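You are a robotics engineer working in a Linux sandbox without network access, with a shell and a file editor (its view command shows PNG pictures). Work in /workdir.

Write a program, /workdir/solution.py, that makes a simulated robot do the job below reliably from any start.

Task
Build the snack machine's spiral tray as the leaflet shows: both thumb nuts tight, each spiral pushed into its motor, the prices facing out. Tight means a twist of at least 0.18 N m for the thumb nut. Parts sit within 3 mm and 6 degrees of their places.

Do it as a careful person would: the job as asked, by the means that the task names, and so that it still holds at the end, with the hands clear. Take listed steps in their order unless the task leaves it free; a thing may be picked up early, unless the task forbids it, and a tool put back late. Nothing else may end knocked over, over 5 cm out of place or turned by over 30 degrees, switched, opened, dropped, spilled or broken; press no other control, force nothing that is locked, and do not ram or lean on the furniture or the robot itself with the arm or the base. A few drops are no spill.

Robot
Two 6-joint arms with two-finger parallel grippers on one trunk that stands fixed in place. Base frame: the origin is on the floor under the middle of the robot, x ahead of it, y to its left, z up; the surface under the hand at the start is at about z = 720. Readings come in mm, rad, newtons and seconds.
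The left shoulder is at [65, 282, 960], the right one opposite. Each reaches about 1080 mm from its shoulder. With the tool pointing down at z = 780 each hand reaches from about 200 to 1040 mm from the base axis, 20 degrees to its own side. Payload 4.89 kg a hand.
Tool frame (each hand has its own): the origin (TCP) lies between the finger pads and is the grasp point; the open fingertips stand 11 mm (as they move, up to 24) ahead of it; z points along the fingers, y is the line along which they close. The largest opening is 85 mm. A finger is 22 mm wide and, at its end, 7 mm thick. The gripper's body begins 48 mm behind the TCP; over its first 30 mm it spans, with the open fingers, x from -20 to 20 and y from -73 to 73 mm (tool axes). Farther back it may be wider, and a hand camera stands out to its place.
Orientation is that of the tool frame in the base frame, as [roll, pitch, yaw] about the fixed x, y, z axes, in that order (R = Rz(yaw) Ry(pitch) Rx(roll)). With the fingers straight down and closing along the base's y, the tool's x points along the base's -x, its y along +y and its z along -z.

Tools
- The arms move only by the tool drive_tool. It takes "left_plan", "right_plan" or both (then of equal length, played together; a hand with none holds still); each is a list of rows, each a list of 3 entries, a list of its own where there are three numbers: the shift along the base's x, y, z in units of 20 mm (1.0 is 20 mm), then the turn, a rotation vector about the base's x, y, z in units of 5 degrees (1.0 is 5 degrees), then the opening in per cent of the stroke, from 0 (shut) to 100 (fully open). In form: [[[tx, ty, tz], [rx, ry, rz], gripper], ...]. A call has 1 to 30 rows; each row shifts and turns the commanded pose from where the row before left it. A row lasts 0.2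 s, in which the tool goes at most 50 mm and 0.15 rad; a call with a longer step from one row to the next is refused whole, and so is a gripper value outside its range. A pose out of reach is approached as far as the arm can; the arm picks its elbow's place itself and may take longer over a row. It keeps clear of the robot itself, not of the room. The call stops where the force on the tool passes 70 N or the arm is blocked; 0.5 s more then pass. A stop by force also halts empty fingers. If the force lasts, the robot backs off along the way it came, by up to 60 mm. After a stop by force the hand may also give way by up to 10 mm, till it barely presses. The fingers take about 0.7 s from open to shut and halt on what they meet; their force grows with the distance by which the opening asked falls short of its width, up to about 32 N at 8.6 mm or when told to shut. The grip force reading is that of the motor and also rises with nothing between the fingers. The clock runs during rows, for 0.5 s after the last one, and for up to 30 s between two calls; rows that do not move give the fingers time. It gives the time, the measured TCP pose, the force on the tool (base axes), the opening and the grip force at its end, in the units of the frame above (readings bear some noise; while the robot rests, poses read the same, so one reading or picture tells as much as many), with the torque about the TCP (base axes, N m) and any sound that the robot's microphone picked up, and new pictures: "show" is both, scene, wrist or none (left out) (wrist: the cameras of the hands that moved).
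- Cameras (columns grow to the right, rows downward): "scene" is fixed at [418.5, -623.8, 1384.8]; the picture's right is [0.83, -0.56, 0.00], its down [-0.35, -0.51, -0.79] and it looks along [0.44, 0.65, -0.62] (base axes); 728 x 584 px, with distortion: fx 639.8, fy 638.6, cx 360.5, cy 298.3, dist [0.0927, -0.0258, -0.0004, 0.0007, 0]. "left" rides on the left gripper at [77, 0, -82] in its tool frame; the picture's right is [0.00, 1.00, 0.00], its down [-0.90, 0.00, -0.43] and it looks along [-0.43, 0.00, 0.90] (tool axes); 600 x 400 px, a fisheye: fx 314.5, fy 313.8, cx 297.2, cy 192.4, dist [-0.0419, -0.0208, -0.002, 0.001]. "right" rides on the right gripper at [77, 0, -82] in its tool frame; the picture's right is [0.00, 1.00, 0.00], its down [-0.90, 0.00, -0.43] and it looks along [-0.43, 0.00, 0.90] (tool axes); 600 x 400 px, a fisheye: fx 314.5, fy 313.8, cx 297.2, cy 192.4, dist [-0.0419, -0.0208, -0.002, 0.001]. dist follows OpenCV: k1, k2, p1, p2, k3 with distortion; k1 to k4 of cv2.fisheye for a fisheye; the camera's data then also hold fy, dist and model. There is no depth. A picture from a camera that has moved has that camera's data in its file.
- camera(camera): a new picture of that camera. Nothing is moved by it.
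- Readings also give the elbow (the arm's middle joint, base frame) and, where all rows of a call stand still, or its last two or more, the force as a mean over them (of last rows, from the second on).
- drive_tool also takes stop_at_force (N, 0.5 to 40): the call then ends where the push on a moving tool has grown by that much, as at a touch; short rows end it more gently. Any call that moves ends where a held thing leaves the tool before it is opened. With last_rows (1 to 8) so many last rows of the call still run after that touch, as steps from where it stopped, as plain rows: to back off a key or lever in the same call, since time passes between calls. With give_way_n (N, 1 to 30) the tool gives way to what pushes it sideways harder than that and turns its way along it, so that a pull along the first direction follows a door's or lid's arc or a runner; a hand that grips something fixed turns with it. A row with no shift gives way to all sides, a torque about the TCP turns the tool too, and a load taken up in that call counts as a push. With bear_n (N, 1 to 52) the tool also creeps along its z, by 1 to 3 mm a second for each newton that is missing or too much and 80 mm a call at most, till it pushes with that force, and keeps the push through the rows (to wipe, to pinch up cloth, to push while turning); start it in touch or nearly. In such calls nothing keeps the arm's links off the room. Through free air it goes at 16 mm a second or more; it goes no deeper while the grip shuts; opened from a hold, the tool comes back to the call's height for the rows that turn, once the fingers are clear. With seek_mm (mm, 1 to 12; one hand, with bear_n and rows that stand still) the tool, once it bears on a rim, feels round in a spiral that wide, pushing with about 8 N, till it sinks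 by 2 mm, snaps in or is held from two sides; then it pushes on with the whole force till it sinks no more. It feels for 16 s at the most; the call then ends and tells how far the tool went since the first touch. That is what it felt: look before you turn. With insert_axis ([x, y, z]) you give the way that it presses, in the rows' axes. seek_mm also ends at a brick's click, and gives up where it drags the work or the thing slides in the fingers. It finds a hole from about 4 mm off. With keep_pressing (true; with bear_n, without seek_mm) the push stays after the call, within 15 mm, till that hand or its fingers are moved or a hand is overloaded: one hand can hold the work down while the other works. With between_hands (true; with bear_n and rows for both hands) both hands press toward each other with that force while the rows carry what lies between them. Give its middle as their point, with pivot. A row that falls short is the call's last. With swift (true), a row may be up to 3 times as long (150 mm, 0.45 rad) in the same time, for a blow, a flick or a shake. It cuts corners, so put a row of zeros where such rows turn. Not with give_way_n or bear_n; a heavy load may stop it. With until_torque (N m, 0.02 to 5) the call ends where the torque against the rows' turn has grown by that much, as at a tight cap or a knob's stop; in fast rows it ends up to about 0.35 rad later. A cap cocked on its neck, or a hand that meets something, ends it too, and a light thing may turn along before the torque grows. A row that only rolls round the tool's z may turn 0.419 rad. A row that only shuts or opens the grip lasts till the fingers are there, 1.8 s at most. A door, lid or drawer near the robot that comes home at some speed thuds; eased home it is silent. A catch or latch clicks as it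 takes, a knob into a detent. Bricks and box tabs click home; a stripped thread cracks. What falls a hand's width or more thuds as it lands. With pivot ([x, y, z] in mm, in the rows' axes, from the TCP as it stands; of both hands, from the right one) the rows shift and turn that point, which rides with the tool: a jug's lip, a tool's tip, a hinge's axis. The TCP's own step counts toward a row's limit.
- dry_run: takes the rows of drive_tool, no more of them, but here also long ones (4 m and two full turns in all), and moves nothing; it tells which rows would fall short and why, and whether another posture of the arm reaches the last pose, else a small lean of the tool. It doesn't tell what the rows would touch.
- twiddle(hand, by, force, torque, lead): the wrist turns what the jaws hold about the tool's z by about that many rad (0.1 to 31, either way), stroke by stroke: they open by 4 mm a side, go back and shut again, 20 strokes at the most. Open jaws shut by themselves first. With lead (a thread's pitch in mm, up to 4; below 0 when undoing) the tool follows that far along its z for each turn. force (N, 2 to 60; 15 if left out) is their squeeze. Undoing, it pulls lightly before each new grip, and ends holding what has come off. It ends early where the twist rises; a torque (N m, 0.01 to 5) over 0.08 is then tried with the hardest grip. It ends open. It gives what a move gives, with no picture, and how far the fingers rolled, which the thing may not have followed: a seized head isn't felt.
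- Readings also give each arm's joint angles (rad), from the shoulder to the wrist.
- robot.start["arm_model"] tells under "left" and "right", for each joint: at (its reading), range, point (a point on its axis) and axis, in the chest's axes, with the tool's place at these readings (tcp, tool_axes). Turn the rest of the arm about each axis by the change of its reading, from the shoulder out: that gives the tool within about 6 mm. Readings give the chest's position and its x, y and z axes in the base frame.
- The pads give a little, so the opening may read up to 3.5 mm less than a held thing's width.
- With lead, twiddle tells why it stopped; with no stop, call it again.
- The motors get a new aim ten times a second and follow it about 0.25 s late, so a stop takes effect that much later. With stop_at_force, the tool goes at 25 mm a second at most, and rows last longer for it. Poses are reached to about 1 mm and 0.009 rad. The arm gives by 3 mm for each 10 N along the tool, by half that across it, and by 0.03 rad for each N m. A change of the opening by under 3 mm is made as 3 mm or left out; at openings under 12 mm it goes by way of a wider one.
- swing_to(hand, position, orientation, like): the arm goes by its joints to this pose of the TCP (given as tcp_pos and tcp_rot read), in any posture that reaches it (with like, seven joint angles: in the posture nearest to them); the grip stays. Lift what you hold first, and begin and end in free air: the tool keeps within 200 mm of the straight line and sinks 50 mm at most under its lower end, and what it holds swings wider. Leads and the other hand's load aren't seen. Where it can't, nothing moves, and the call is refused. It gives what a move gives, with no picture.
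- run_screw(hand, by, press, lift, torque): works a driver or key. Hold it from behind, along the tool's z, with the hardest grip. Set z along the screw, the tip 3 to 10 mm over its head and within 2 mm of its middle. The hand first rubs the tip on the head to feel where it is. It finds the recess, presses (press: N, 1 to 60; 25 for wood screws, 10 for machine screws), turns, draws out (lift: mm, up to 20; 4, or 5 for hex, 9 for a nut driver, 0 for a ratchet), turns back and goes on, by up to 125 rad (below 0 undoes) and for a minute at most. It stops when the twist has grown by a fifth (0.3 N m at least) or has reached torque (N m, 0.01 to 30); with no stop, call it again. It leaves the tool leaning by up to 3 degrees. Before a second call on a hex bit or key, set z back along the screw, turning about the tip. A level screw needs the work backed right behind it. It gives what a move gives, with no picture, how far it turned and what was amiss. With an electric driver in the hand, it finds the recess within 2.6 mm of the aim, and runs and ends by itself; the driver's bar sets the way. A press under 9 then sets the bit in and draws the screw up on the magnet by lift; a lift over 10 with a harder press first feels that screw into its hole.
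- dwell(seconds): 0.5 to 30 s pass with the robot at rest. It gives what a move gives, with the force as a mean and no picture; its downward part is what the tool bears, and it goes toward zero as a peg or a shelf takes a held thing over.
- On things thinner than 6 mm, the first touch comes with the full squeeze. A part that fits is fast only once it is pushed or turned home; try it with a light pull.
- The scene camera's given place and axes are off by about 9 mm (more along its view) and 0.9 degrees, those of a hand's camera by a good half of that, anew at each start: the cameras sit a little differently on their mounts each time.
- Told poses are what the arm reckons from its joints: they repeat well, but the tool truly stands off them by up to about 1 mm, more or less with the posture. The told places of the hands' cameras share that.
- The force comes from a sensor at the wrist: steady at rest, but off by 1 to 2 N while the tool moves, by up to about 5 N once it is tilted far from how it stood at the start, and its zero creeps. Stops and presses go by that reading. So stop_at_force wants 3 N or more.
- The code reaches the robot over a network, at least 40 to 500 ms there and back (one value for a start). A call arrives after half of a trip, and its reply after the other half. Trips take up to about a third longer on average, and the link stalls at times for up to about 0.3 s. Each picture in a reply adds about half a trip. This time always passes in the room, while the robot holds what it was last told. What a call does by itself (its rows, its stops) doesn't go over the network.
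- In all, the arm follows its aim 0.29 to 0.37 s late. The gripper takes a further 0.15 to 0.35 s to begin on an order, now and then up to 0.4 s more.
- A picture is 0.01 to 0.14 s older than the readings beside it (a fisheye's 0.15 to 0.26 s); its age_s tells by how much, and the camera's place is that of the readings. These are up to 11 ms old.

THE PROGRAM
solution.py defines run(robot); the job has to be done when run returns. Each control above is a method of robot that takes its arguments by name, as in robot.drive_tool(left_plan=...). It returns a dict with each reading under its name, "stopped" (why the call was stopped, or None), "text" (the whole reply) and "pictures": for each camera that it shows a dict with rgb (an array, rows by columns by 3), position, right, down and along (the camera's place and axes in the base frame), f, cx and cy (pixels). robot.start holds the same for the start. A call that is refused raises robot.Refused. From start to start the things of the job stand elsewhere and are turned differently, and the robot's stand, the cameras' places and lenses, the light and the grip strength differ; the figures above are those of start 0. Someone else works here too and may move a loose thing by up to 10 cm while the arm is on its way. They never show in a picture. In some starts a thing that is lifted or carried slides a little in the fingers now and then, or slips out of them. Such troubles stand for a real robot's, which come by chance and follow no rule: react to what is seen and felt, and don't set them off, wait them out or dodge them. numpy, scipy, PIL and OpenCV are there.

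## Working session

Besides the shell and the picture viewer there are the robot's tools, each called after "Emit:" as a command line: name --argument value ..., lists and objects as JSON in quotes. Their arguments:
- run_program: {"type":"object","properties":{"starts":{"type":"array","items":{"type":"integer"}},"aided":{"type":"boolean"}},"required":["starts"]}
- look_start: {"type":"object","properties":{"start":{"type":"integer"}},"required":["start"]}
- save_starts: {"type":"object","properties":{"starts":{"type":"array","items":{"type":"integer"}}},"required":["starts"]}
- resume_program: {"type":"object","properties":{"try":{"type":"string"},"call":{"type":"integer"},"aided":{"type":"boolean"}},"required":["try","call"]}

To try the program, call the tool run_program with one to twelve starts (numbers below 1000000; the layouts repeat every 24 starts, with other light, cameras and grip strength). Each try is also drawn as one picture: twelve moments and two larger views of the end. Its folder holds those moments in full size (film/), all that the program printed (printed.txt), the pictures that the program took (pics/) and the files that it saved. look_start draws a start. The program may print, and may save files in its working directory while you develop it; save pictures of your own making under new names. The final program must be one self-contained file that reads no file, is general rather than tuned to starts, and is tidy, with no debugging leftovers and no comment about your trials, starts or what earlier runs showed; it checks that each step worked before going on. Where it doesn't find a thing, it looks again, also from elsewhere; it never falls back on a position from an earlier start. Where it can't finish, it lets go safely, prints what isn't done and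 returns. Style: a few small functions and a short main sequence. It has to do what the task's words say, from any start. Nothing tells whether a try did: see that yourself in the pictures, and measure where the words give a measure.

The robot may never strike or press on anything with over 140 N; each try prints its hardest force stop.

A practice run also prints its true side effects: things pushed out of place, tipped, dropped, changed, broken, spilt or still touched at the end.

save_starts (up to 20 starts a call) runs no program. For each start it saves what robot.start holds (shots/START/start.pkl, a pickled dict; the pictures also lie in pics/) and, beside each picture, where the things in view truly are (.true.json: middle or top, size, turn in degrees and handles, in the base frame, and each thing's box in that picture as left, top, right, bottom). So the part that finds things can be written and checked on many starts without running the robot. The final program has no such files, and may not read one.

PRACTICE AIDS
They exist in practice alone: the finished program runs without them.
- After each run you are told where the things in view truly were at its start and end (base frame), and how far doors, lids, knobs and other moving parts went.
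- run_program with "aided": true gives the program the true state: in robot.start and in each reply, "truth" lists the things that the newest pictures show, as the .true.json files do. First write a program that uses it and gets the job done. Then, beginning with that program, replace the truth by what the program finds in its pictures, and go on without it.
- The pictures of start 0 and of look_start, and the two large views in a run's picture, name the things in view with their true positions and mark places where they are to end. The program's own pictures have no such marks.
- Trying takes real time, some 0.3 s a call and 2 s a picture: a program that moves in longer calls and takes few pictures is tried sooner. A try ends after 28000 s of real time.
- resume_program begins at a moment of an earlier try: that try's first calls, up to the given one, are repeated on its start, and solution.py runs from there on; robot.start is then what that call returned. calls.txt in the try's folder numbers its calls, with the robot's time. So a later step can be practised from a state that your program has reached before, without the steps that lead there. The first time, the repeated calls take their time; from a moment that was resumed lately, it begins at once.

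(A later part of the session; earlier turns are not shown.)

```bash
cd /workdir && cat dev/p1_shapes.py
```

```text
"""Builds the snack machine's spiral tray with two arms and their hand cameras.

Lengths are in mm and poses are 4 x 4 matrices in the base frame. The tray's own frame has
its origin under the tray's middle, x toward the motors and y toward the blue lane. A part's
frame lies in its middle and has the tray's axes once the part is fitted.
"""
from copy import copy
from dataclasses import dataclass, replace
from functools import cache
from itertools import chain, islice, pairwise, product

import cv2
import numpy as np
from numpy.linalg import inv, norm
from scipy.ndimage import binary_dilation, gaussian_filter
from scipy.optimize import least_squares
from scipy.spatial.transform import Rotation

# ---------------------------------------------------------------- geometry

TABLE = 720.0
X, Y, Z = AXES = np.eye(3)


def pose(at=(0, 0, 0), yaw=0.0, pitch=0.0, roll=0.0):
    """A pose from a place and three angles in degrees."""
    matrix = np.eye(4)
    matrix[:3, :3] = Rotation.from_euler('xyz', [roll, pitch, yaw], degrees=True).as_matrix()
    matrix[:3, 3] = at
    return matrix


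def apply(frame, points):
    return np.asarray(points) @ frame[:3, :3].T + frame[:3, 3]


def nudged(frame, step, axes=AXES):
    """The frame shifted by step[:3] and turned about its origin by step[3:] (rad)."""
    out = frame.copy()
    out[:3, 3] += axes @ step[:3]
    out[:3, :3] = Rotation.from_rotvec(axes @ step[3:]).as_matrix() @ frame[:3, :3]
    return out


def offset(start, end):
    """The step for which nudged(start, step) is end."""
    turn = Rotation.from_matrix(end[:3, :3] @ start[:3, :3].T).as_rotvec()
    return np.r_[end[:3, 3] - start[:3, 3], turn]


def raised(frame, height):
    return pose((0, 0, height)) @ frame


def unit(vectors):
    return vectors / (norm(vectors, axis=-1, keepdims=True) + 1e-9)


def box(x, y, z):
    """An axis-aligned box from its three ranges, as its low and high corner."""
    return np.sort(np.array([x, y, z], float)).T


def block(size, at=(0, 0, 0)):
    return np.array(at, float) + np.outer([-0.5, 0.5], size)


def corners(boxes):
    return np.asarray(boxes)[:, list(product((0, 1), repeat=3)), range(3)].reshape(-1, 3)


def skin(boxes, spacing=4.0):
    """Points spread over the faces of the boxes."""
    found = []
    for low, high in boxes:
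        lines = [np.linspace(a, b, int((b - a) / spacing) + 2) for a, b in zip(low, high)]
        grid = np.stack(np.meshgrid(*lines), -1).reshape(-1, 3)
        found.append(grid[((grid == low) | (grid == high)).any(1)])
    return np.vstack(found)


def gaps(points, boxes):
    """How far each of the points is from the boxes."""
    outside = np.maximum(boxes[:, :1] - points, points - boxes[:, 1:]).clip(0)
    return np.sqrt((outside ** 2).sum(-1).min(0))


def distance(points, boxes):
    return gaps(points, boxes).min(initial=np.inf)


def shaded(eye, points, boxes):
    """Which of the points the boxes hide from the eye."""
    rays = points - eye + 1e-6
    cuts = (boxes[:, :, None] - eye) / rays
    enter, leave = cuts.min(1).max(-1), cuts.max(1).min(-1)
    return ((enter < leave) & (leave > 0) & (enter < 1 - 2 / norm(rays, axis=1))).any(0)


# ---------------------------------------------------------------- what the things look like

def edge(points, tangents, face, side=None, sign=0, shift=0.0, fillet=0.0):
    """Edge samples: place, direction, the normals of the two faces that meet there, whether the
    face on the left is the lighter (1) or darker (-1) side, a sideways shift and the rounding."""
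    vectors = [points, unit(tangents), face, face if side is None else side]
    columns = [np.broadcast_to(v, points.shape) for v in vectors]
    return np.column_stack(columns + [np.full(len(points), v) for v in (sign, shift, fillet)])


def line(start, end, face, side=None, spacing=4.0, **details):
    start, end = np.array(start, float), np.array(end, float)
    count = max(3, int(norm(end - start) / spacing) - 1)
    share = np.arange(1, count + 1)[:, None] / (count + 1)
    return edge(start + share * (end - start), end - start, face, side, **details)


def oblong(middle, along, across, sign=0):
    """The outline of a rectangle with these sides that faces along x across."""
    ring = [middle + (a * along + b * across) / 2 for a, b in ((-1, -1), (1, -1), (1, 1), (-1, 1))]
    face = unit(np.cross(along, across))
    return np.vstack([line(ring[i - 1], ring[i], face, sign=sign) for i in range(4)])


def circle(middle, face, radius, sign=0, rim=False, count=16):
    """A circle on a face; a rim also shows from the side."""
    angle = np.linspace(0, 2 * np.pi, count, endpoint=False)[:, None]
    out = np.cos(angle) * Y + np.sin(angle) * np.cross(face, Y)
    return edge(middle + radius * out, np.cross(face, out), face, out if rim else None, sign)


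def cuboid(size, fillet, spacing=4.0):
    half = np.diag(size / 2 - 0.29 * fillet)
    return np.vstack([line(a * half[i - 1] + b * half[i - 2] - half[i],
                           a * half[i - 1] + b * half[i - 2] + half[i],
                           a * AXES[i - 1], b * AXES[i - 2], spacing, fillet=fillet)
                      for i, a, b in product(range(3), (-1, 1), (-1, 1))])


def moved(edges, frame):
    turned = edges[:, 3:12].reshape(-1, 3) @ frame[:3, :3].T
    return np.hstack([apply(frame, edges[:, :3]), turned.reshape(-1, 9), edges[:, 12:]])


def coil():
    """Both borders of the outer half of the spiral's wire."""
    x = np.arange(-70, 64, 1.3)
    angle = 2 * np.pi * x / 24.3
    out = -np.column_stack([0 * x, np.cos(angle), np.sin(angle)])
    points = 23 * out + np.outer(x, X)
    return np.vstack([edge(points, np.gradient(points, axis=0), out, shift=s) for s in (-1.3, 1.3)])


def patch(middle, along, across, count=4):
    """Colour samples over a rectangle: place and normal."""
    share = np.linspace(-0.5, 0.5, count)
    face = unit(np.cross(along, across))
    return np.array([np.r_[middle + a * along + b * across, face] for a, b in product(share, share)])


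def sides(size, faces):
    """Colour samples over those faces of a cuboid that are given by their normals."""
    return np.vstack([patch(face * size / 2, 0.7 * np.roll(face, 1) * size,
                            0.7 * np.roll(abs(face), 2) * size) for face in faces])


def dots(samples):
    """Colour samples from edge samples."""
    return np.hstack([samples[:, :3], samples[:, 9:12]])


UPRIGHT, ON_BACK, ON_SIDE = pose(), pose(pitch=90), pose(roll=90)
FLIPS = UPRIGHT, pose(yaw=180), pose(roll=180), pose(pitch=180)
SLIPS = -14, -7, 7, 14


@dataclass(eq=False)
class Kind:
    name: str
    size: np.ndarray
    edges: np.ndarray
    paint: list               # (colour, samples) pairs
    rests: tuple = (UPRIGHT,)  # the ways it can lie
    looks: tuple = FLIPS      # poses that are easily mistaken for each other
    slips: tuple = ()         # shifts that hardly change its looks
    twins: tuple = (UPRIGHT,)  # turns in which it fits just as well
    boxes: np.ndarray = None  # the room it takes, if not its size
    opaque: np.ndarray = None  # the room that hides what is behind it, if not all that it takes
    sketch: tuple = None      # level and edges to search by, if not those of its top
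    yaws: tuple = (0, 180)    # the turns to search
    rack: float = 0.0         # height of its foot in its rack
    holder: float = 0.0       # how high a rack or slot hides it when upright
    bites: tuple = ()         # how far the fingers may reach down it, best first
    depth: float = 0.0        # how far it sinks into its seat

    def __post_init__(self):
        self.boxes = np.array([block(self.size)] if self.boxes is None else self.boxes)
        self.opaque = self.boxes if self.opaque is None else np.array(self.opaque)
        self.skin = skin(self.boxes, 3 if len(self.boxes) < 4 else 4 if self.size[1] < 400 else 14)

    def half_height(self, frame):
        return 25 if self is SPIRAL else abs(frame[2, :3]) @ self.size / 2


LANES = {'blue': 112.5, 'purple': 37.5, 'orange': -37.5, 'green': -112.5}
CLIPS, STUDS = (75, 0, -75), (75, -75)
FLOOR = 6.0


def tray_kind():
    edges, paint = [], [('slate', patch(np.array([-10, 0, FLOOR]), 100 * X, 270 * Y, 8))]
    boxes = [box((-116, 115), (-156, 156), (0, FLOOR))]

    def socket(x, y, top, length, width):
        middle = np.array([x, y, top])
        edges.append(oblong(middle, (length + 5.1) * X, (width + 5.1) * Y, 1))
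        edges.append(oblong(middle, length * X, width * Y, -1))
        boxes.append(block((length + 5.1, width + 5.1, top), (x, y, top / 2)))

    for colour, y in LANES.items():
        socket(95, y, 19, 29.2, 47.2)
        socket(-108, y, 16, 6.2, 53.2)
        label = np.array([-84.7, y, FLOOR])
        edges.append(oblong(label, 12 * X, 56 * Y))
        paint.append((colour, patch(label, 8 * X, 52 * Y)))
    for y, (closed, opened) in product(CLIPS, ((63.1, 48.6), (-87.1, -72.6))):
        boxes.append(box((closed, opened), (y - 5.1, y + 5.1), (0, 23)))
        low, high = sorted((closed, opened))
        for side, sign in ((-5.1, 1), (-2.6, -1), (2.6, 1), (5.1, -1)):
            edges.append(line((low, y + side, 23), (high, y + side, 23), Z, sign=sign))
        for x, half, sign in ((closed, 5.1, 1), (closed - 2.5 * np.sign(closed), 2.6, -1)):
            edges.append(line((x, y - half, 23), (x, y + half, 23), Z, spacing=1.2, sign=-sign * np.sign(x)))
    for y in (-154.5, 154.5):
        boxes.append(block((231, 3, 28), (-0.5, y, 14)))
        edges.append(line((-112, y - 1.5 * np.sign(y), 27.5), (112, y - 1.5 * np.sign(y), 27.5), Z, spacing=8))
    for y in STUDS:
        boxes += [block((14, 14, 62), (95, y, 31)), block((6, 6, 86), (95, y, 43))]
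    edges = np.vstack(edges)
    return Kind('tray', np.array([231, 312, 0]), edges[abs(edges[:, 0]) < 112], paint, looks=(UPRIGHT,),
                boxes=boxes, sketch=(FLOOR, edges), yaws=(0, 360))


def leaflet_kind():
    up, foot = np.array([0.47, 0, 0.883]), 4.5 * Z
    plan = foot + 46 * up - 103.5 * Y
    edges = [oblong(foot + 148 * up, 296 * up, 420 * Y)[::3], oblong(plan, 70 * up, 93 * Y, -1)]
    paint = [('pale', patch(foot + 50 * up - 10 * Y, 70 * up, 60 * Y)), ('print', patch(plan, 55 * up, 75 * Y))]
    boxes = [box((x, x + 10), (-210, 210), (0, 24 + x * up[2] / up[0])) for x in range(0, 140, 10)]
    return Kind('leaflet', np.array([250, 420, 0]), np.vstack(edges), paint, boxes=boxes,
                looks=(UPRIGHT,), slips=[pose(y * Y) for y in range(-60, 61, 10)],
                sketch=(4.5, line(foot - 210 * Y, foot + 210 * Y, Z, spacing=8)), yaws=(-30, 30))


def motor_kind():
    size, socket = np.array([28, 46, 56]), np.array([-14, 0, -2.8])
    edges = [cuboid(size, 2.2), circle(socket, -X, 11, -1), circle(socket, -X, 5.4, count=8),
             oblong(np.array([-14, 0, 19.1]), 8.5 * Z, 33 * Y, -1)]
    edges += [circle(np.array([14, y, z]), X, 4.3, -1, count=8) for y in (-14.5, 14.5) for z in (-3.2, 20.2)]
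    paint = [('pale', sides(size, [Y, -Y, Z, -Z])), ('red', dots(circle(socket, -X, 8.2))),
             ('pale', dots(circle(socket + 28 * X, X, 7)))]
    return Kind('motor', size, np.vstack(edges), paint, (UPRIGHT, ON_BACK, ON_SIDE), bites=(26, 16), depth=13)


def bar_kind():
    size = np.array([30, 270, 12])
    holes = [circle(y * Y + 5.5 * face, face, 3.7) for y in STUDS for face in (Z, -Z)]
    return Kind('bar', size, np.vstack([cuboid(size, 1.0, 7)] + holes), [('steel', sides(size, [Z, -Z]))],
                (UPRIGHT, ON_BACK), (UPRIGHT,), [pose(y * Y) for y in SLIPS], FLIPS, bites=(9.5,), depth=24)


def nut_kind():
    edges = [circle(7.5 * Z, Z, 13.8, rim=True, count=32), circle(7.5 * Z, Z, 3.2, count=10),
             circle(-2.5 * Z, -Z, 13.8, rim=True, count=32)]
    paint = [dots(circle(z * Z, np.sign(z) * Z, r)) for z, r in ((7.5, 6), (7.5, 11), (-2.5, 11))]
    return Kind('nut', np.array([28, 28, 15]), np.vstack(edges), [('black', np.vstack(paint))],
                looks=FLIPS[::2], twins=[pose(yaw=a) for a in range(0, 360, 45)], yaws=(0, 1),
                bites=(11,), depth=6)


def spiral_kind():
    hub = [circle(76 * X, X, 24, rim=True, count=40), circle(70 * X, -X, 24, rim=True, count=40)]
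    paint = np.vstack([dots(circle(x * X, X, 24, rim=True, count=24)) for x in (72, 74)]
                      + [dots(circle(76 * X, X, 15, count=8)), dots(circle(70 * X, -X, 12, count=8))])
    wires = np.vstack([line((x, -20, 0), (x, 20, 0), Z, spacing=8) for x in range(-70, 66, 4)])
    looks = [pose(76 * X, yaw) @ pose(-76 * X, roll=roll) for yaw in (0, -8, 8) for roll in range(0, 360, 90)]
    kind = Kind('spiral', np.array([152, 50, 50]), np.vstack([coil()] + hub), [('dark', paint)], looks=looks,
                slips=[pose(x * X, roll=360 * x / 24.3) for x in SLIPS],
                boxes=[block((152, 50, 22)), block((152, 38, 38)), block((152, 22, 50))],
                opaque=[block((6, 42, 42), 73 * X)], sketch=(0, wires), yaws=(0, 360), rack=6, bites=(31, 28))
    kind.skin = np.vstack([circle(x * X, X, 25 if x < 77 else 4.5, count=40)[:, :3] for x in range(-76, 93, 4)])
    return kind


def divider_kind():
    size = np.array([144, 4, 52])
    return Kind('divider', size, cuboid(size, 0.5, 6), [('steel', sides(size, [Y, -Y, Z, -Z]))],
                (UPRIGHT, ON_SIDE), (UPRIGHT,), [pose(x * X) for x in SLIPS], FLIPS, rack=8, holder=27, bites=(14, 10), depth=17)


def tag_kind(colour):
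    size, label = np.array([5, 52, 32]), np.array([-2.5, 0, 5.4])
    edges = [cuboid(size, 1.0), oblong(label, 18 * Z, 45 * Y, 1)]
    paint = [(colour, sides(size, [Y, -Y, Z, -Z])), ('label', patch(label, 12 * Z, 40 * Y)),
             (colour, patch(label + 5 * X, 40 * Y, 12 * Z))]
    return Kind(colour + ' tag', size, np.vstack(edges), paint, (UPRIGHT, ON_BACK),
                rack=8, holder=19, bites=(16, 11), depth=10)


TRAY, LEAFLET, MOTOR, BAR = tray_kind(), leaflet_kind(), motor_kind(), bar_kind()
NUT, SPIRAL, DIVIDER = nut_kind(), spiral_kind(), divider_kind()
TAGS = {colour: tag_kind(colour) for colour in LANES}


@dataclass(eq=False)
class Thing:
    kind: Kind
    pose: np.ndarray

    def points(self):
        return apply(self.pose, self.kind.skin)


def fingertip(gap):
    """How far the fingertips stand ahead of the TCP."""
    return np.sqrt(57 ** 2 - (gap / 2 - 6.3) ** 2) - 33


def hand_boxes(gap):
    """The gripper with its camera, in the tool frame. The two pads come first."""
    tip, half = fingertip(gap), gap / 2
    finger = [(11, (half, half + 7), (tip - 37, tip)), (11, (half + 7, half + 13), (tip - 45, tip - 7)),
              (14, (half, half + 33), (tip - 65, tip - 42)), (19, (10, 75), (-100, tip - 65))]
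    return np.array([box((-x, x), side * np.array(y), z) for x, y, z in finger for side in (1, -1)] + [
        box((-20, 20), (-30, 30), (-100, -48)), box((-56, 40), (-40, 40), (-200, -86)),
        box((40, 100), (-20, 20), (-120, -80))])


@cache
def hand_kind(gap):
    return Kind('hand', np.array([150, 400, 220]), None, [], boxes=hand_boxes(gap))
```

```bash
cd /workdir && cat dev/p2_vision.py
```

```text
# ---------------------------------------------------------------- seeing

# Log of red over green, of blue over green and of green, against the table top:
# in strong light, in the shade, and the spread round the line between these two.
COLOURS = {
    'pale': ((-0.02, 0.06, 0.35), (0.01, -0.01, -0.3), (0.07, 0.07, 0.3)),
    'steel': ((-0.05, 0.13, 0.45), (-0.03, 0.07, -0.4), (0.06, 0.07, 0.45)),
    'slate': ((-0.09, 0.15, -0.25), (-0.09, 0.15, -0.35), (0.06, 0.07, 0.4)),
    'black': ((-0.03, 0.1, -0.8), (-0.03, 0.1, -1.2), (0.2, 0.2, 0.4)),
    'dark': ((-0.03, 0.1, -1.2), (0.15, -0.2, -1.7), (0.25, 0.3, 0.45)),
    'print': ((0, 0.05, -0.5), (0, 0.05, -0.7), (0.15, 0.15, 0.45)),
    'label': ((0, 0.03, 0.1), (0, 0.03, -0.6), (0.13, 0.13, 0.5)),
    'wood': ((0.26, -0.5, -0.55), (0.26, -0.5, -0.75), (0.06, 0.13, 0.55)),
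    'red': ((0.45, 0, -0.75), (0.8, -0.1, -1.3), (0.2, 0.15, 0.4)),
    'blue': ((-0.24, 0.38, -0.35), (-0.55, 0.55, -0.9), (0.16, 0.13, 0.55)),
    'purple': ((0.27, 0.3, -0.3), (0.58, 0.55, -1.3), (0.14, 0.15, 0.5)),
    'orange': ((0.35, -0.25, 0.1), (0.64, -1.0, -0.95), (0.08, 0.27, 0.45)),
    'green': ((-0.4, -0.22, -0.15), (-0.75, -0.28, -0.45), (0.18, 0.14, 0.5)),
}


def likeness(shades, colour):
    light, shade, spread = np.float32(COLOURS[colour])
    away, course = (shades - light) / spread, (shade - light) / spread
    away -= (away @ course / (course @ course)).clip(0, 1)[..., None] * course
    return np.exp(-0.5 * np.einsum('...i,...i', away, away))


def sample(image, pixels):
    pixels = np.float32(pixels)
    return cv2.remap(image, pixels[..., 0], pixels[..., 1], cv2.INTER_CUBIC, borderMode=cv2.BORDER_REPLICATE)


class Shot:
    """A picture of a hand camera. The mount is the camera's true pose in its told frame."""

    def __init__(self, picture, tool, gap, mount):
        self.told = pose(picture['position'])
        self.told[:3, :3] = Rotation.from_matrix(np.array([picture[k] for k in ('right', 'down', 'along')]).T).as_matrix()
        self.camera, self.tool, self.fingers = self.told @ mount, tool, hand_boxes(gap)[:9] + [[-1], [1]]
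        self.focal, self.centre = np.array([picture['f'], picture['fy']]), np.array([picture['cx'], picture['cy']])
        self.lens = np.r_[picture['dist'][::-1], 1]
        self.rgb = cv2.GaussianBlur(np.float32(picture['rgb']), (0, 0), 0.6)
        self.table = 0
        shades = self.shades(self.rgb[::3, ::3]).reshape(-1, 3)
        red, blue, green = shades.T
        top = (blue - red > -0.5) & (blue < -0.03) & (abs(red) < 0.25) & (green > 4.4)
        self.table = np.median(shades[top] if top.any() else shades, axis=0)

    def shades(self, rgb):
        """Colours of this picture in the terms of COLOURS."""
        return np.log(rgb.clip(0) + 10) @ np.float32([[1, 0, 0], [-1, -1, 1], [0, 1, 0]]) - self.table

    def project(self, points):
        local = (points - self.camera[:3, 3]) @ self.camera[:3, :3]
        radius = norm(local[..., :2], axis=-1, keepdims=True) + 1e-9
        angle = np.arctan2(radius, local[..., 2:]).clip(0, 1.3)
        return local[..., :2] / radius * angle * np.polyval(self.lens, angle ** 2) * self.focal + self.centre

    def sees(self, points, things=()):
        """Which points are in the picture and hidden neither by the fingers nor by the things."""
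        eye, pixels = self.camera[:3, 3], self.project(points)
        seen = ((pixels > 3) & (pixels < np.array(self.rgb.shape[1::-1]) - 4)).all(1)
        seen &= norm((pixels - self.centre) / self.focal, axis=1) < 0.93
        for frame, boxes in [(self.tool, self.fingers)] + [(t.pose, t.kind.opaque) for t in things]:
            back = inv(frame)
            seen[seen] = ~shaded(apply(back, eye), apply(back, points[seen]), boxes)
        return seen

    def shows(self, thing, places, normals, others):
        """Which samples on the thing are in view: those on its outline or on faces that face the camera."""
        points = apply(thing.pose, places)
        faces = normals.reshape(len(points), -1, 3) @ thing.pose[:3, :3].T
        facing = (unit(self.camera[:3, 3] - points)[:, None] * faces).sum(2)
        shown = (facing.min(1) > 0.15) | ((facing.min(1) <= 0) & (facing.max(1) > 0))
        if thing.kind.holder and abs(thing.pose[2, 2]) > 0.9:
            shown &= points[:, 2] > TABLE + thing.kind.holder
        shown[shown] = self.sees(points[shown], others)
        return shown, points[shown]


def rounded(samples, eye):
    """Where the edge samples show: a rounded edge's outline shifts with the point of view."""
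    rays, middle = unit(eye - samples[:, :3]), unit(samples[:, 6:9] + samples[:, 9:12])
    outline = unit(np.cross(samples[:, 3:6], rays))
    outline *= np.sign((outline * middle).sum(1, keepdims=True))
    inner = ((rays * samples[:, 6:9]).sum(1) > 0.1) & ((rays * samples[:, 9:12]).sum(1) > 0.1)
    return samples[:, :3] + samples[:, 14:] * (outline - middle) * ~inner[:, None]


def edge_marks(shot, thing, others, slack):
    """Searches the picture across each visible edge sample of the thing.

    Returns how the samples move in the picture as the thing does, the offsets searched, the
    strength of an edge at each offset, and how far off an edge may be, all in pixels.
    """
    samples = thing.kind.edges[shot.shows(thing, thing.kind.edges[:, :3], thing.kind.edges[:, 6:12], others)[0]]
    if not len(samples):
        return None
    points = apply(thing.pose, rounded(samples, apply(inv(thing.pose), shot.camera[:3, 3])))
    pixels = shot.project(points)
    flow = np.stack([shot.project(points + 0.1 * axis) - pixels for axis in AXES], 2) * 10
    along = unit(np.einsum('nij,nj->ni', flow, samples[:, 3:6] @ thing.pose[:3, :3].T))
    left = along[:, ::-1] * [1, -1]
    scale = shot.focal[0] / norm(points - shot.camera[:3, 3], axis=1)
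    pixels += left * (samples[:, 13] * scale)[:, None]
    grain = max(1, scale.mean() / 1.8)
    reach = np.ceil(2 * slack * scale.mean() / grain + 3)
    steps = grain * np.arange(-reach, reach + 0.1, 0.5)
    rows = pixels[:, None] + steps[:, None] * left[:, None]
    profile = sum(sample(shot.rgb, rows + k * along[:, None]) for k in (-1.5, 0, 1.5)) / 3
    slope = (profile[:, 2:] - profile[:, :-2]) / (profile[:, 1:-1].mean(2, keepdims=True) + 60)
    rise = norm(slope, axis=2) * (slope.sum(2) * samples[:, 12:13] >= 0)
    before, here, after = rise[:, :-2], rise[:, 1:-1], rise[:, 2:]
    strength = ((here > before) & (here >= after)) * here ** 2 / (here ** 2 + 0.03 ** 2)
    places = steps[2:-2] + grain * (0.25 * (after - before) / (2 * here - before - after + 1e-9)).clip(-0.25, 0.25)
    push = np.einsum('ni,nij->nj', left, flow)
    motion = np.hstack([push, np.cross(points - thing.pose[:3, 3], push)])
    return motion, places, strength, np.hypot(slack * scale, 0.8 * grain)[:, None]


def fit(shots, thing, spread, others=(), slack=3.0, axes=AXES):
    """Lays the thing's edges on the pictures, starting up to slack mm off.

    The spread says how freely it may shift (mm) and turn (rad) along and about the axes.
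    Returns the fitted thing and the share of its edges that the pictures bear out.
    """
    step, firmness, share = np.zeros(6), np.array(spread, float) ** -2, 0.0
    for width in slack * np.array([1, 0.5, 0.2, 0]):
        here = Thing(thing.kind, nudged(thing.pose, step, axes))
        marks = [m for shot in shots if (m := edge_marks(shot, here, others, width)) is not None]
        if sum(len(m[0]) for m in marks) < 12:
            return thing, 0.0
        move = np.zeros(6)
        for _ in range(4):
            matrix, vector, found = np.diag(firmness), -firmness * step, []
            for motion, places, strength, tolerance in marks:
                motion = motion @ np.kron(np.eye(2), axes)
                weight = strength * np.exp(-0.5 * ((places - (motion @ move)[:, None]) / tolerance) ** 2)
                mass = weight.sum(1) + 0.2
                matrix += motion.T * (weight.sum(1) / mass) @ motion
                vector += motion.T @ ((weight * places).sum(1) / mass)
                found.append(weight.max(1))
            move = np.linalg.solve(matrix, vector)
        step, found = step + move, np.concatenate(found)
        share = found.sum() / (len(found) + 10)
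    return Thing(thing.kind, nudged(thing.pose, step, axes)), share


def paint_match(shots, thing, others=()):
    """How well the pictures show the thing's colours, from 0 to 1."""
    scores, weights = [], []
    for colour, samples in thing.kind.paint:
        shown = [(shot, shot.shows(thing, samples[:, :3], samples[:, 3:], others)[1]) for shot in shots]
        shades = [shot.shades(sample(shot.rgb, shot.project(seen)[None])[0]) for shot, seen in shown if len(seen)]
        if shades:
            scores.append(likeness(np.vstack(shades), colour).mean())
            weights.append(min(sum(map(len, shades)), 16))
    return np.exp(np.average(np.log(np.add(scores, 0.02)), weights=weights)) if scores else 0.0


CELL = 1.5
WORK_AREA = (490, 1200), (-510, 800)


class Overview:
    """The shots redrawn as plans of an area, each plan for things at one height."""

    def __init__(self, shots, area=WORK_AREA):
        self.shots = shots
        self.grid = np.stack(np.meshgrid(*[np.arange(*span, CELL) for span in area], [TABLE]), -1)[:, :, 0]

    def plan(self, height, colours):
        """Images at that height: two of edges (with their direction doubled) and one for each colour."""
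        coarse, sums = self.grid[::4, ::4] + height * Z, np.zeros((3 + len(colours), *self.grid.shape[:2]), np.float32)
        for shot in self.shots:
            rays = shot.camera[:3, 3] - coarse
            weight = shot.sees(coarse.reshape(-1, 3)).reshape(coarse.shape[:2]) * (200 * rays[..., 2] / (rays ** 2).sum(2)) ** 2
            left, top, width, depth = 4 * np.array(cv2.boundingRect(np.uint8(weight > 0.03)))
            part = sums[:, top:top + depth, left:left + width]
            if part.size:
                enlarge = np.array([[4, 0, -left], [0, 4, -top]], float)
                weight, pixels = (cv2.warpAffine(np.float32(image), enlarge, part.shape[:0:-1], borderMode=cv2.BORDER_REPLICATE)
                                  for image in (weight, shot.project(coarse)))
                rgb = sample(shot.rgb, pixels)
                tone, shades = np.log(rgb.clip(0) + 60), shot.shades(rgb)
                slope = cv2.Sobel(tone, -1, 1, 0, scale=0.125) + 1j * cv2.Sobel(tone, -1, 0, 1, scale=0.125)
                edges = np.einsum('ijk,ijk->ij', slope, slope)
                edges /= abs(edges) + 0.03 ** 2
                part += weight * np.stack([np.ones_like(weight), edges.real, edges.imag] + [likeness(shades, c) for c in colours])
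        return sums[1:] / (sums[0] + 0.02)

    def guesses(self, kind, rest, others=()):
        """Yields the likeliest things of a kind that lie in that way, clear of the others (tray first)."""
        level, edges = kind.sketch or (kind.half_height(rest), kind.edges)
        middle = kind.half_height(rest) + kind.rack * (rest is UPRIGHT)
        height, turn = round(middle + level), rest[:3, :3].T
        edges = np.hstack([edges[:, :3] @ turn, edges[:, 3:6] @ turn])
        edges = edges[(abs(edges[:, 2] - level) < 2.1) & (abs(edges[:, 5]) < 0.1)]
        edges = edges[::len(edges) // 50 + 1]
        tops = [(colour, samples[(samples[:, 3:] @ turn)[:, 2] > 0.5, :3] @ turn) for colour, samples in kind.paint]
        tops = [(colour, top) for colour, top in tops if len(top)]
        radius = int(norm(kind.size) / 2 / CELL) + 10
        images = [np.pad(image, radius) for image in self.plan(height, [colour for colour, _ in tops])]
        stride = 1 + radius // 70
        grid, (rows, columns) = self.grid[::stride, ::stride] + middle * Z, self.grid.shape[:2]
        best, yaws = np.full(grid.shape[:2], -9.0), np.zeros(grid.shape[:2])
        for yaw in np.arange(*kind.yaws, min(9, 150 * stride / radius)):
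            spin, score = np.exp(1j * np.radians(yaw)), np.zeros(best.shape, np.float32)
            across = -((edges[:, 3] + 1j * edges[:, 4]) * spin) ** 2
            terms = [(edges, across.real), (edges, across.imag)] + [(top, np.ones(len(top))) for _, top in tops]
            for image, (points, values) in zip(images, terms):
                for spot, value in zip((points[:, 0] + 1j * points[:, 1]) * spin / CELL, values):
                    row, column = radius + round(spot.imag), radius + round(spot.real)
                    score += np.float32(value / len(points)) * image[row:row + rows:stride, column:column + columns:stride]
            yaws[score > best], best = yaw, np.maximum(best, score)
        while best.max() > -9:
            cell = np.unravel_index(best.argmax(), best.shape)
            guess = Thing(kind, pose(grid[cell], yaws[cell]) @ rest)
            near = (abs(apply(inv(guess.pose), grid)) < 0.25 * kind.size + 5).all(2)
            best[near] = -9
            if others and lies_on(others[0], guess):
                guess.pose[2, 3] = TABLE + FLOOR + kind.half_height(rest)
                if kind.holder and rest is UPRIGHT:
                    continue
            if not any(overlaps(guess, other) for other in others):
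                yield guess


class Volume:
    """Plans of the room round a thing, one above the other, to find it however it lies."""
    VOXEL = np.array([CELL, CELL, 3])

    def __init__(self, shots, thing, reach, others):
        self.kind, middle, half = thing.kind, thing.pose[:2, 3], reach + norm(thing.kind.size) / 2
        self.room = np.r_[middle - reach, TABLE], np.r_[middle + reach, TABLE + 100]
        view, colours = Overview(shots, np.add.outer(middle, (-half, half))), [c for c, _ in self.kind.paint]
        self.images = np.stack([view.plan(height, colours).T for height in range(0, 120, 3)], 2)
        self.origin, known = view.grid[0, 0], np.zeros(self.images.shape[:3], bool)
        for other in others[1:]:
            known[self.cells(other.points())] |= other.kind is not SPIRAL
        self.images[binary_dilation(known)] = 0

    def cells(self, points):
        index = np.rint((points - self.origin) / self.VOXEL).astype(int)
        return tuple(np.moveaxis(index.clip(0, np.array(self.images.shape[:3]) - 1), -1, 0))

    def scores(self, images, places, turns):
        """How well the upper edges and faces of the thing match the images in each of these poses."""
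        def under(samples):
            return images[self.cells(places[:, None] + samples[:, :3] @ turns.transpose(0, 2, 1))]

        edges = self.kind.edges[::len(self.kind.edges) // 60 + 1]
        along = (turns[:, 0] + 1j * turns[:, 1]) @ edges[:, 3:6].T
        match = -(under(edges)[..., :2] @ [1, -1j] * along ** 2).real
        upper = turns[:, 2] @ (edges[:, 6:9] + edges[:, 9:12]).T > -0.3
        score, painted, weight = (match * upper).sum(1) / upper.sum(1), 0, 1
        for layer, (_, samples) in enumerate(self.kind.paint, 2):
            samples = samples[::len(samples) // 24 + 1]
            upper = (turns[:, 2] @ samples[:, 3:].T + 0.3).clip(0)
            painted, weight = painted + (under(samples)[..., layer] * upper).sum(1), weight + upper.sum(1)
        sunk = TABLE - 2 + abs(turns[:, 2]) @ self.kind.size / 2 - places[:, 2]
        return score + 0.5 * painted / weight - 0.03 * sunk.clip(0)

    def climb(self):
        """Lets random poses climb up the scores, in ever sharper images. Returns them, the best first."""
        chance, size = np.random.default_rng(0), self.kind.size
        places, turns = chance.uniform(*self.room, (40000, 3)), Rotation.random(40000, chance).as_matrix()
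        levers = np.sqrt(size @ size - size ** 2) / 2
        for blur, count in ((6, 4000), (3, 1500), (1.5, 500)):
            images = gaussian_filter(self.images, (*blur / self.VOXEL, 0))
            images[..., :2] *= (blur + 1) / 2
            scores = self.scores(images, places, turns)
            places, turns, scores = (values[np.argsort(-scores)[:count]] for values in (places, turns, scores))
            for _ in range(60):
                steps = blur * chance.normal(size=(count, 6)) * chance.choice([0, 0.5, 1.5], (count, 6))
                trial = places + steps[:, :3], turns @ Rotation.from_rotvec(steps[:, 3:] / levers).as_matrix()
                trial += self.scores(images, *trial),
                better = trial[2] > scores
                places[better], turns[better], scores[better] = (values[better] for values in trial)
        return [np.block([[turns[i], places[i, :, None]], [0, 0, 0, 1]]) for i in np.argsort(-scores)]

    def guesses(self):
        """Yields the likeliest poses of the thing, each unlike those before it."""
        seen = []
        for frame in self.climb():
            points = apply(frame, corners([block(self.kind.size)]))
            if all(norm(points[:, None] - other, axis=2).min(1).max() > 8 for other in seen):
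                seen.append(points)
                yield Thing(self.kind, frame)


# How freely a fit may shift and turn a thing.
LYING, LEANING = (8, 8, 0.5, 0.002, 0.002, 0.15), (8, 8, 5, 0.1, 0.1, 0.15)
SURE, LIKELY, DOUBTFUL = 0.57, 0.45, 0.33    # scores of a fit
MARGIN = 1.12    # by which a fit that is free to lean has to be better than one that is not


def best_shots(shots, thing, others, count=5):
    """The shots that show the most of the thing, and largest."""
    def worth(shot):
        edges = thing.kind.edges[::3]
        points = shot.shows(thing, edges[:, :3], edges[:, 6:12], others)[1]
        return (norm(points - shot.camera[:3, 3], axis=1) ** -3).sum()
    return sorted(shots, key=worth)[-count:]


def judge(shots, thing, spread, others=(), slacks=(4,)):
    """Fits the thing and scores the fit by its edges and its colours."""
    thing, share = max((fit(shots, thing, spread, others, slack) for slack in slacks), key=lambda f: f[1])
    return thing, share * paint_match(shots, thing, others) ** 0.5


def identify(shots, guess, others):
    """Fits a thing near the guess, every way round. Returns the best fit and its score."""
    kind, shots = guess.kind, best_shots(shots, guess, others)
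    spread, usual = (LEANING, 0.9) if kind is SPIRAL else (LYING, -0.9)

    def merit(found):
        return found[1] * (1 if found[0].pose[2, 2] > usual else 0.8)

    fits = [judge(shots, Thing(kind, guess.pose @ look), spread, others) for look in kind.looks]
    best = max(fits + [judge(shots, guess, spread, others, [1.5])], key=merit)
    fits = [judge(shots, Thing(kind, best[0].pose @ slip), spread, others) for slip in kind.slips]
    thing, score = max([best] + fits, key=merit)
    leaning, better = judge(shots, thing, LEANING, others)
    return (leaning, better) if better > MARGIN * score else (thing, score)


def lies_on(tray, thing):
    return (abs(apply(inv(tray.pose), thing.pose[:3, 3])[:2]) < TRAY.size[:2] / 2).all()


def overlaps(thing, other):
    core = (thing.kind.size / 2 - 3.5).clip(0)
    inner = apply(inv(other.pose) @ thing.pose, thing.kind.skin[::7].clip(-core, core))
    inside = ((inner >= other.kind.boxes[:, :1]) & (inner <= other.kind.boxes[:, 1:])).all(2).any(0)
    return other.kind is not TRAY and inside.mean() > 0.1


def search(shots, thing, reach, others):
    """Looks for the thing in every pose within reach of where it was. Returns the best fit and its score."""
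    fits = [(thing, 0.0)]
    for guess in islice(Volume(shots, thing, reach, others).guesses(), 25):
        guess = judge(best_shots(shots, guess, others), guess, LEANING, others)[0]
        fits.append(identify(shots, guess, others))
    return max(fits, key=lambda f: f[1] * (not any(overlaps(f[0], other) for other in others)))


def among(thing, things, within=6):
    return any(t.kind is thing.kind and norm(offset(t.pose, thing.pose)[:3]) < within for t in things)


def detect(overview, kind, count, others, expected, refuted=()):
    """Up to that many things of a kind, the surest first. Looks first where they are expected."""
    found, taken = [], list(others)
    guesses = [islice(overview.guesses(kind, rest, taken), 3 * count + 6) for rest in kind.rests]
    for guess in chain([t for t in expected if t.kind is kind], *guesses) if count else ():
        thing, score = identify(overview.shots, guess, others)
        score += -0.1 if among(thing, refuted) else 0.1 * among(thing, expected)
        found.append((thing, score))
        if score > SURE and not any(overlaps(thing, other) for other in taken):
            taken.append(thing)
        if len(taken) == len(others) + count:
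            break
    kept = []
    for thing, score in sorted(found, key=lambda f: -f[1]):
        if score > DOUBTFUL and not any(overlaps(thing, other) for other in kept + others):
            kept.append(thing)
    return kept[:count]


def find_tray(shots):
    """The tray as the first shot that shows it well has it, or None."""
    for shot in sorted(shots, key=lambda shot: -likeness(shot.shades(shot.rgb), 'slate').sum()):
        for guess in islice(Overview([shot]).guesses(TRAY, UPRIGHT), 3):
            tray, score = judge([shot], guess, (10, 10, 10, 0.01, 0.01, 0.05), slacks=[8])
            if score > DOUBTFUL:
                return tray
    return None


def find_racks(overview, tray):
    """Points that fill the room of the wooden racks."""
    wood = np.uint8(overview.plan(8, ['wood'])[2] > 0.3)
    wood = cv2.morphologyEx(wood, cv2.MORPH_OPEN, np.ones((3, 3), np.uint8))
    points = overview.grid[::2, ::2][wood[::2, ::2] > 0]
    points = points[(abs(apply(inv(tray.pose), points))[:, :2] > TRAY.size[:2] / 2).any(1)]
    return np.vstack([points + 6 * Z, points + 16 * Z])


def calibrate(shots, tray):
    """The camera's mount from several shots of the tray, and the tray's pose."""
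    points, guess = TRAY.edges[::5, :3], np.zeros(9)

    def split(values):
        return nudged(UPRIGHT, values[:6] * [1, 1, 1, 0.005, 0.005, 0.005]), nudged(
            tray.pose, np.r_[values[6:8], TABLE - tray.pose[2, 3], 0, 0, 0.005 * values[8]])

    def misses(values):
        mount, frame = split(values)
        for shot in shots:
            shot.camera = shot.told @ mount
        return np.concatenate([(shot.project(apply(frame, seen)) - pixels).ravel()
                               for shot, seen, pixels in sights] + [0.1 * values[:6]])

    for slack, lean in ((9, 0.001), (4, 0.002), (2, 0.01)):
        sights = []
        for shot in shots:
            seen, share = fit([shot], Thing(TRAY, split(guess)[1]), (10, 10, 10, lean, lean, 0.03), slack=slack)
            shown = points[shot.sees(apply(seen.pose, points))]
            sights.append((shot, shown, shot.project(apply(seen.pose, shown))))
        guess = least_squares(misses, guess, loss='cauchy').x
        residual = misses(guess)
    return *split(guess), np.median(abs(residual))
```

```bash
cd /workdir && cat dev/log.py dev/x_drop.py dev/rv.py dev/resume.sh dev/sub.py
```

```text
# ---- dev logging
import time as _time, pickle as _pickle, traceback as _tb
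np.set_printoptions(precision=1, suppress=True, linewidth=200)
_state = dict(t=0.0, calls=-2, pics=0)
def _yaw(T): return round(float(np.degrees(np.arctan2(T[1, 0], T[0, 0]))), 1)
def _d(o): return o * [1, 1, 1, 57.3, 57.3, 57.3]
def _s(v):
    if isinstance(v, Thing): return '%s%s y%.1f up%.2f' % (v.kind.name, v.pose[:3, 3], _yaw(v.pose), v.pose[2, 2])
    if isinstance(v, Kind): return v.name
    if isinstance(v, Hop): return 'hop %.1f %s' % (v.cost, v.arm and '%s w%d goal%s y%d' % (v.arm.side, v.width, v.goal[:3, 3], _yaw(v.goal)))
    if isinstance(v, np.ndarray) and v.shape == (4, 4): return str(v[:3, 3])
    if isinstance(v, float): return '%.2f' % v
    if isinstance(v, (tuple, list)): return '(' + ', '.join(_s(x) for x in v) + ')'
    if isinstance(v, (Bench, Shot, Overview)): return ''
    if isinstance(v, Arm): return v.side[0]
    return str(v)
def _log(*a): print('%4d c%d p%d' % (_state['t'], _state['calls'], _state['pics']), *a, flush=True)
def _wrap(owner, name, text):
    g = globals(); f = getattr(owner, name) if owner else g[name]
    def w(*a, **k):
        t0 = _time.process_time(); r = f(*a, **k); dt = _time.process_time() - t0
        s = text(r, *a, **k)
        if s is not None: _log(name, s, '[%.0fs]' % dt if dt > 3 else '')
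        return r
    setattr(owner, name, w) if owner else g.__setitem__(name, w)
def _read(r, arm, reply):
    _state['t'] = reply['time_s']; arm.F = np.array(reply[arm.side + '_contact_force']); arm.M = np.array(reply[arm.side + '_moment']); _state['calls'] += 1
    x = [l for l in reply['text'].split('\n') if not l.startswith(('left', 'right', 'chest', 'time_s', 'stopped', 'stops so far')) and l.strip()] if _state['t'] else []
    if x or r and 'as much as was asked' not in r: return '%s %s' % ((r or '')[:90], ' | '.join(x)[:200])
def _shoot(r, arm): _state['pics'] += 1; _state['calls'] += 1; _SH.append((_state['calls'], r.camera, r.told, arm.tool, arm.gap, arm.side))
_SH = []
_wrap(Arm, 'read', _read); _wrap(Arm, 'shoot', _shoot)
_wrap(Arm, 'settle', lambda r, a, g: '%s err %s' % (g[:3, 3], _d(offset(g, a.tool))))
_wrap(Arm, 'feel', lambda r, a, s, f, *_, **k: '%s left %.1f F %s M %s gap %.1f' % (s, r, a.F, a.M * 100, a.gap))
_wrap(Arm, 'seek', lambda r, a: '%s F %s' % (a.tool[:3, 3], a.F))
_wrap(Arm, 'jaws', lambda r, a, o: 'gap %.1f F %s' % (a.gap, a.F) if o == 0 else None)
_wrap(None, 'calibrate', lambda r, s, t: '%d shots mount %s res %.2f' % (len(s), _d(offset(UPRIGHT, r[0])), r[2]))
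_wrap(Bench, 'survey', lambda r, b, *a: '\n    ' + '\n    '.join(_s(t) for t in b.things() if t not in b.fitted))
_wrap(None, 'shove', lambda r, b, t: _s(t))
_wrap(None, 'in_hand', lambda r, t, h, held, shots, *a: _flush(0) if len(shots) > 1 else None)
_wrap(None, 'search', lambda r, s, t, *a: _s(r))
_wrap(None, 'put_down', lambda r, b, t, *a: _s(t))
_wrap(None, 'plan', lambda r, b, t, s: _s(r) + (' >> %s at %s' % (_s(r.onward), r.onward.grasp[:3, 3]) if r.onward else '') + (' tilt %.0f at %s' % (np.degrees(np.arccos(-(t.pose @ r.grasp)[2, 2] * .99999)), r.grasp[:3, 3]) if r.arm else ''))
_wrap(None, 'free_shift', lambda r, b: str(r))
_ident, _fit, _judge = identify, fit, judge
import sys as _sys
def identify(*a):
    r = _ident(*a)
    if _sys._getframe(1).f_code.co_name == 'examine': _log('examine', _s(r), 'moved', _d(offset(a[1].pose, r[0].pose)))
    return r
def judge(*a, **k):
    r = _judge(*a, **k)
    if _sys._getframe(1).f_code.co_name in ('pick', 'inspect'): _log(a[1].kind.name, 'above %.2f' % r[1], _d(offset(a[1].pose, r[0].pose)))
    return r
_notes = []
def fit(*a, **k):
    r = _fit(*a, **k); f = _sys._getframe(1); n = f.f_code.co_name
    if n == '<listcomp>': n = f.f_back.f_code.co_name
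    if n in ('in_hand', 'track'):
        o = offset(a[1].pose, r[0].pose); ax = k.get('axes', AXES)
        _notes.append('%s %.2f %s' % (a[1].kind.name[:3], r[1], _d(np.r_[o[:3] @ ax, o[3:] @ ax])))
    return r
def _flush(r, *a):
    s = '; '.join(_notes if len(_notes) < 7 else _notes[:2] + ['..%d..' % len(_notes)] + _notes[-4:]); _notes.clear(); return s
_wrap(None, 'sight', _flush)
_ft = Bench.follow_tray
def _follow(b, shots, held=()):
    try: return _ft(b, shots, held)
    finally:
        if not held: _log('tray', _flush(0), _s(b.tray))
Bench.follow_tray = _follow
_install = install
def install(bench, kind, seat, **k):
    _log('=== install', kind.name, seat[:3, 3])
    _pickle.dump(dict(calls=_state['calls'], mounts=[a.mount for a in bench.arms], racks=bench.racks, tray=bench.tray.pose, leaflet=bench.leaflet.pose,
        loose=[(t.kind.name, t.pose) for t in bench.loose], fitted=[(t.kind.name, t.pose) for t in bench.fitted]), open('state%02d.pkl' % len(bench.fitted), 'wb'))
    return _install(bench, kind, seat, **k)
_run = run
def run(robot):
    try: _run(robot)
    finally: _pickle.dump(_SH, open('shots.pkl', 'wb'))

# ---- dev: opens the jaws during a carry, to practise recovery
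import random as _random
_rng = _random.Random(0)
_armed = dict(moves=None, arm=None)
RATE = 0.1
_pick0, _drive0, _run1 = pick, Arm.drive, run
def run(robot):
    _rng.seed(int(abs(robot.start['right_tcp_pos'][0]) * 1000) + int(robot.start['pictures']['left']['rgb'].sum()))
    _run1(robot)
def pick(bench, thing, hop):
    held = _pick0(bench, thing, hop)
    _armed.update(moves=None if _rng.random() > RATE else int(_rng.random() < 0.45), arm=hop.arm, width=hop.width)
    return held
def _drive(arm, steps, **options):
    if _armed['moves'] is None or arm is not _armed['arm'] or arm.opening or len(steps) < 4 or norm(steps[0][:3]) < 10 or options: return _drive0(arm, steps, **options)
    if _armed['moves'] > 0: _armed['moves'] = -1; return _drive0(arm, steps, **options)
    n = len(steps) - 1 if _armed['moves'] == 0 else int(_rng.uniform(0.1, 1) * (len(steps) - 1))
    _armed['moves'] = None
    rows = [[list(s[:3] / 20), list(np.degrees(s[3:]) / 5), 0 if i < n else min(100, (_armed['width'] + 6) / OPEN * 100)] for i, s in enumerate(steps[:n + 3])]
    for part in (rows[:-30], rows[-30:]):
        if part: arm.read(arm.robot.drive_tool(**{arm.side + '_plan': part}))
    _log('INJECTED DROP at', arm.tool[:3, 3])
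    return 'the held thing left the tool'
Arm.drive = _drive
import sys, glob, pickle, json, time, os, copy
sys.path.insert(0, 'dev')
exec(''.join(open('dev/%s.py' % f).read() for f in ('p1_shapes', 'p2_vision', 'p3_arms', 'p4_job')))
from sheet import sheet
np.set_printoptions(precision=2, suppress=True, linewidth=170)
KINDS = {k.name: k for k in [TRAY, LEAFLET, MOTOR, BAR, NUT, SPIRAL, DIVIDER, *TAGS.values()]}
def yawof(T): return np.degrees(np.arctan2(T[1, 0], T[0, 0]))
def show(t): return '%s %s yaw %.1f up %s' % (t.kind.name, t.pose[:3, 3], yawof(t.pose), t.pose[2, :3])
def deg(o): return o * [1, 1, 1, 57.3, 57.3, 57.3]
class Run:
    def __init__(s, d):
        s.d = d if '/' in d else glob.glob('runs/' + d + '*')[0]; s.S = pickle.load(open(s.d + '/shots.pkl', 'rb'))
        s.files = sorted((f for f in glob.glob(s.d + '/pics/*.png') if not os.path.basename(f).startswith('000') and 'scene' not in f), key=lambda f: int(os.path.basename(f).split('_')[0]))[-len(s.S):]
        s.states = sorted(glob.glob(s.d + '/state*.pkl')); s.mounts = pickle.load(open(s.states[-1], 'rb'))['mounts']
    def shot(s, p):
        c, cam, told, tool, gap, side = s.S[p - 1]; f = s.files[p - 1]; J = json.load(open(f[:-3] + 'json'))
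        J['rgb'] = cv2.imread(f)[..., ::-1].copy(); sh = Shot(J, tool, gap, s.mounts[side == 'right']); sh.raw, sh.side, sh.gap, sh.J = J['rgb'], side, gap, J
        return sh
    def bench(s, n):
        st = pickle.load(open(s.d + '/state%02d.pkl' % n, 'rb'))
        class R: start = pickle.load(open('shots/0/start.pkl', 'rb'))
        b = Bench(R); b.tray, b.leaflet, b.racks = Thing(TRAY, st['tray']), Thing(LEAFLET, st['leaflet']), st['racks']
        b.loose = [Thing(KINDS[k], T) for k, T in st['loose']]; b.fitted = [Thing(KINDS[k], T) for k, T in st['fitted']]
        return b
def draw(shot, things, k=1.5, others=()):
    im = cv2.resize(shot.raw, None, fx=k, fy=k, interpolation=cv2.INTER_CUBIC)
    for t in things:
        e = t.kind.edges; P = shot.shows(t, e[:, :3], e[:, 6:12], [o for o in things + list(others) if o is not t])[1]
        for q in (shot.project(P) + .5) * k - .5: cv2.circle(im, tuple(np.round(q * 16).astype(int)), 12, (255, 0, 255), -1, cv2.LINE_AA, 4)
    return im
def crop(shot, things, at, r=60, k=3, others=()):
    return cv2.getRectSubPix(draw(shot, things, k, others), (int(2 * r * k), int(2 * r * k)), tuple((shot.project(np.array(at, float)[None])[0] + .5) * k - .5))
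#!/bin/bash
# usage: dev/resume.sh runs/016_start0 05 [extra files] -> builds solution.py that goes on from that state; prints the call number
cd /workdir; python - "$1" "$2" <<'P'
import sys, pickle, base64
st = pickle.load(open('%s/state%s.pkl' % tuple(sys.argv[1:3]), 'rb'))
if '016_start0' in sys.argv[1]: st['calls'] -= 2
open('/tmp/resume.py', 'w').write('''
import base64 as _b
_ST = _pickle.loads(_b.b64decode(%r))
_state['calls'] = _ST['calls'] - 2
def prepare(b):
    K = {k.name: k for k in PARTS}
    b.tray, b.leaflet, b.racks = Thing(TRAY, _ST['tray']), Thing(LEAFLET, _ST['leaflet']), _ST['racks']
    b.loose = [Thing(K[k], T) for k, T in _ST['loose']]; b.fitted = [Thing(K[k], T) for k, T in _ST['fitted']]
    for t, (k, s) in zip(b.fitted, SEATS):
        if k not in (NUT, SPIRAL): t.pose = b.tray.pose @ s
    for a, m in zip(b.arms, _ST['mounts']): a.mount = m
''' % base64.b64encode(pickle.dumps(st)))
print('call', st['calls'])
P
shift; shift; dev/build.sh /tmp/resume.py "$@"
p1,p2,p3,p4='dev/p1_shapes.py','dev/p2_vision.py','dev/p3_arms.py','dev/p4_job.py'
def sub(f,a,b,n=1):
    s=open(f).read(); assert s.count(a)>=1,(f,a); open(f,'w').write(s.replace(a,b,n))
```

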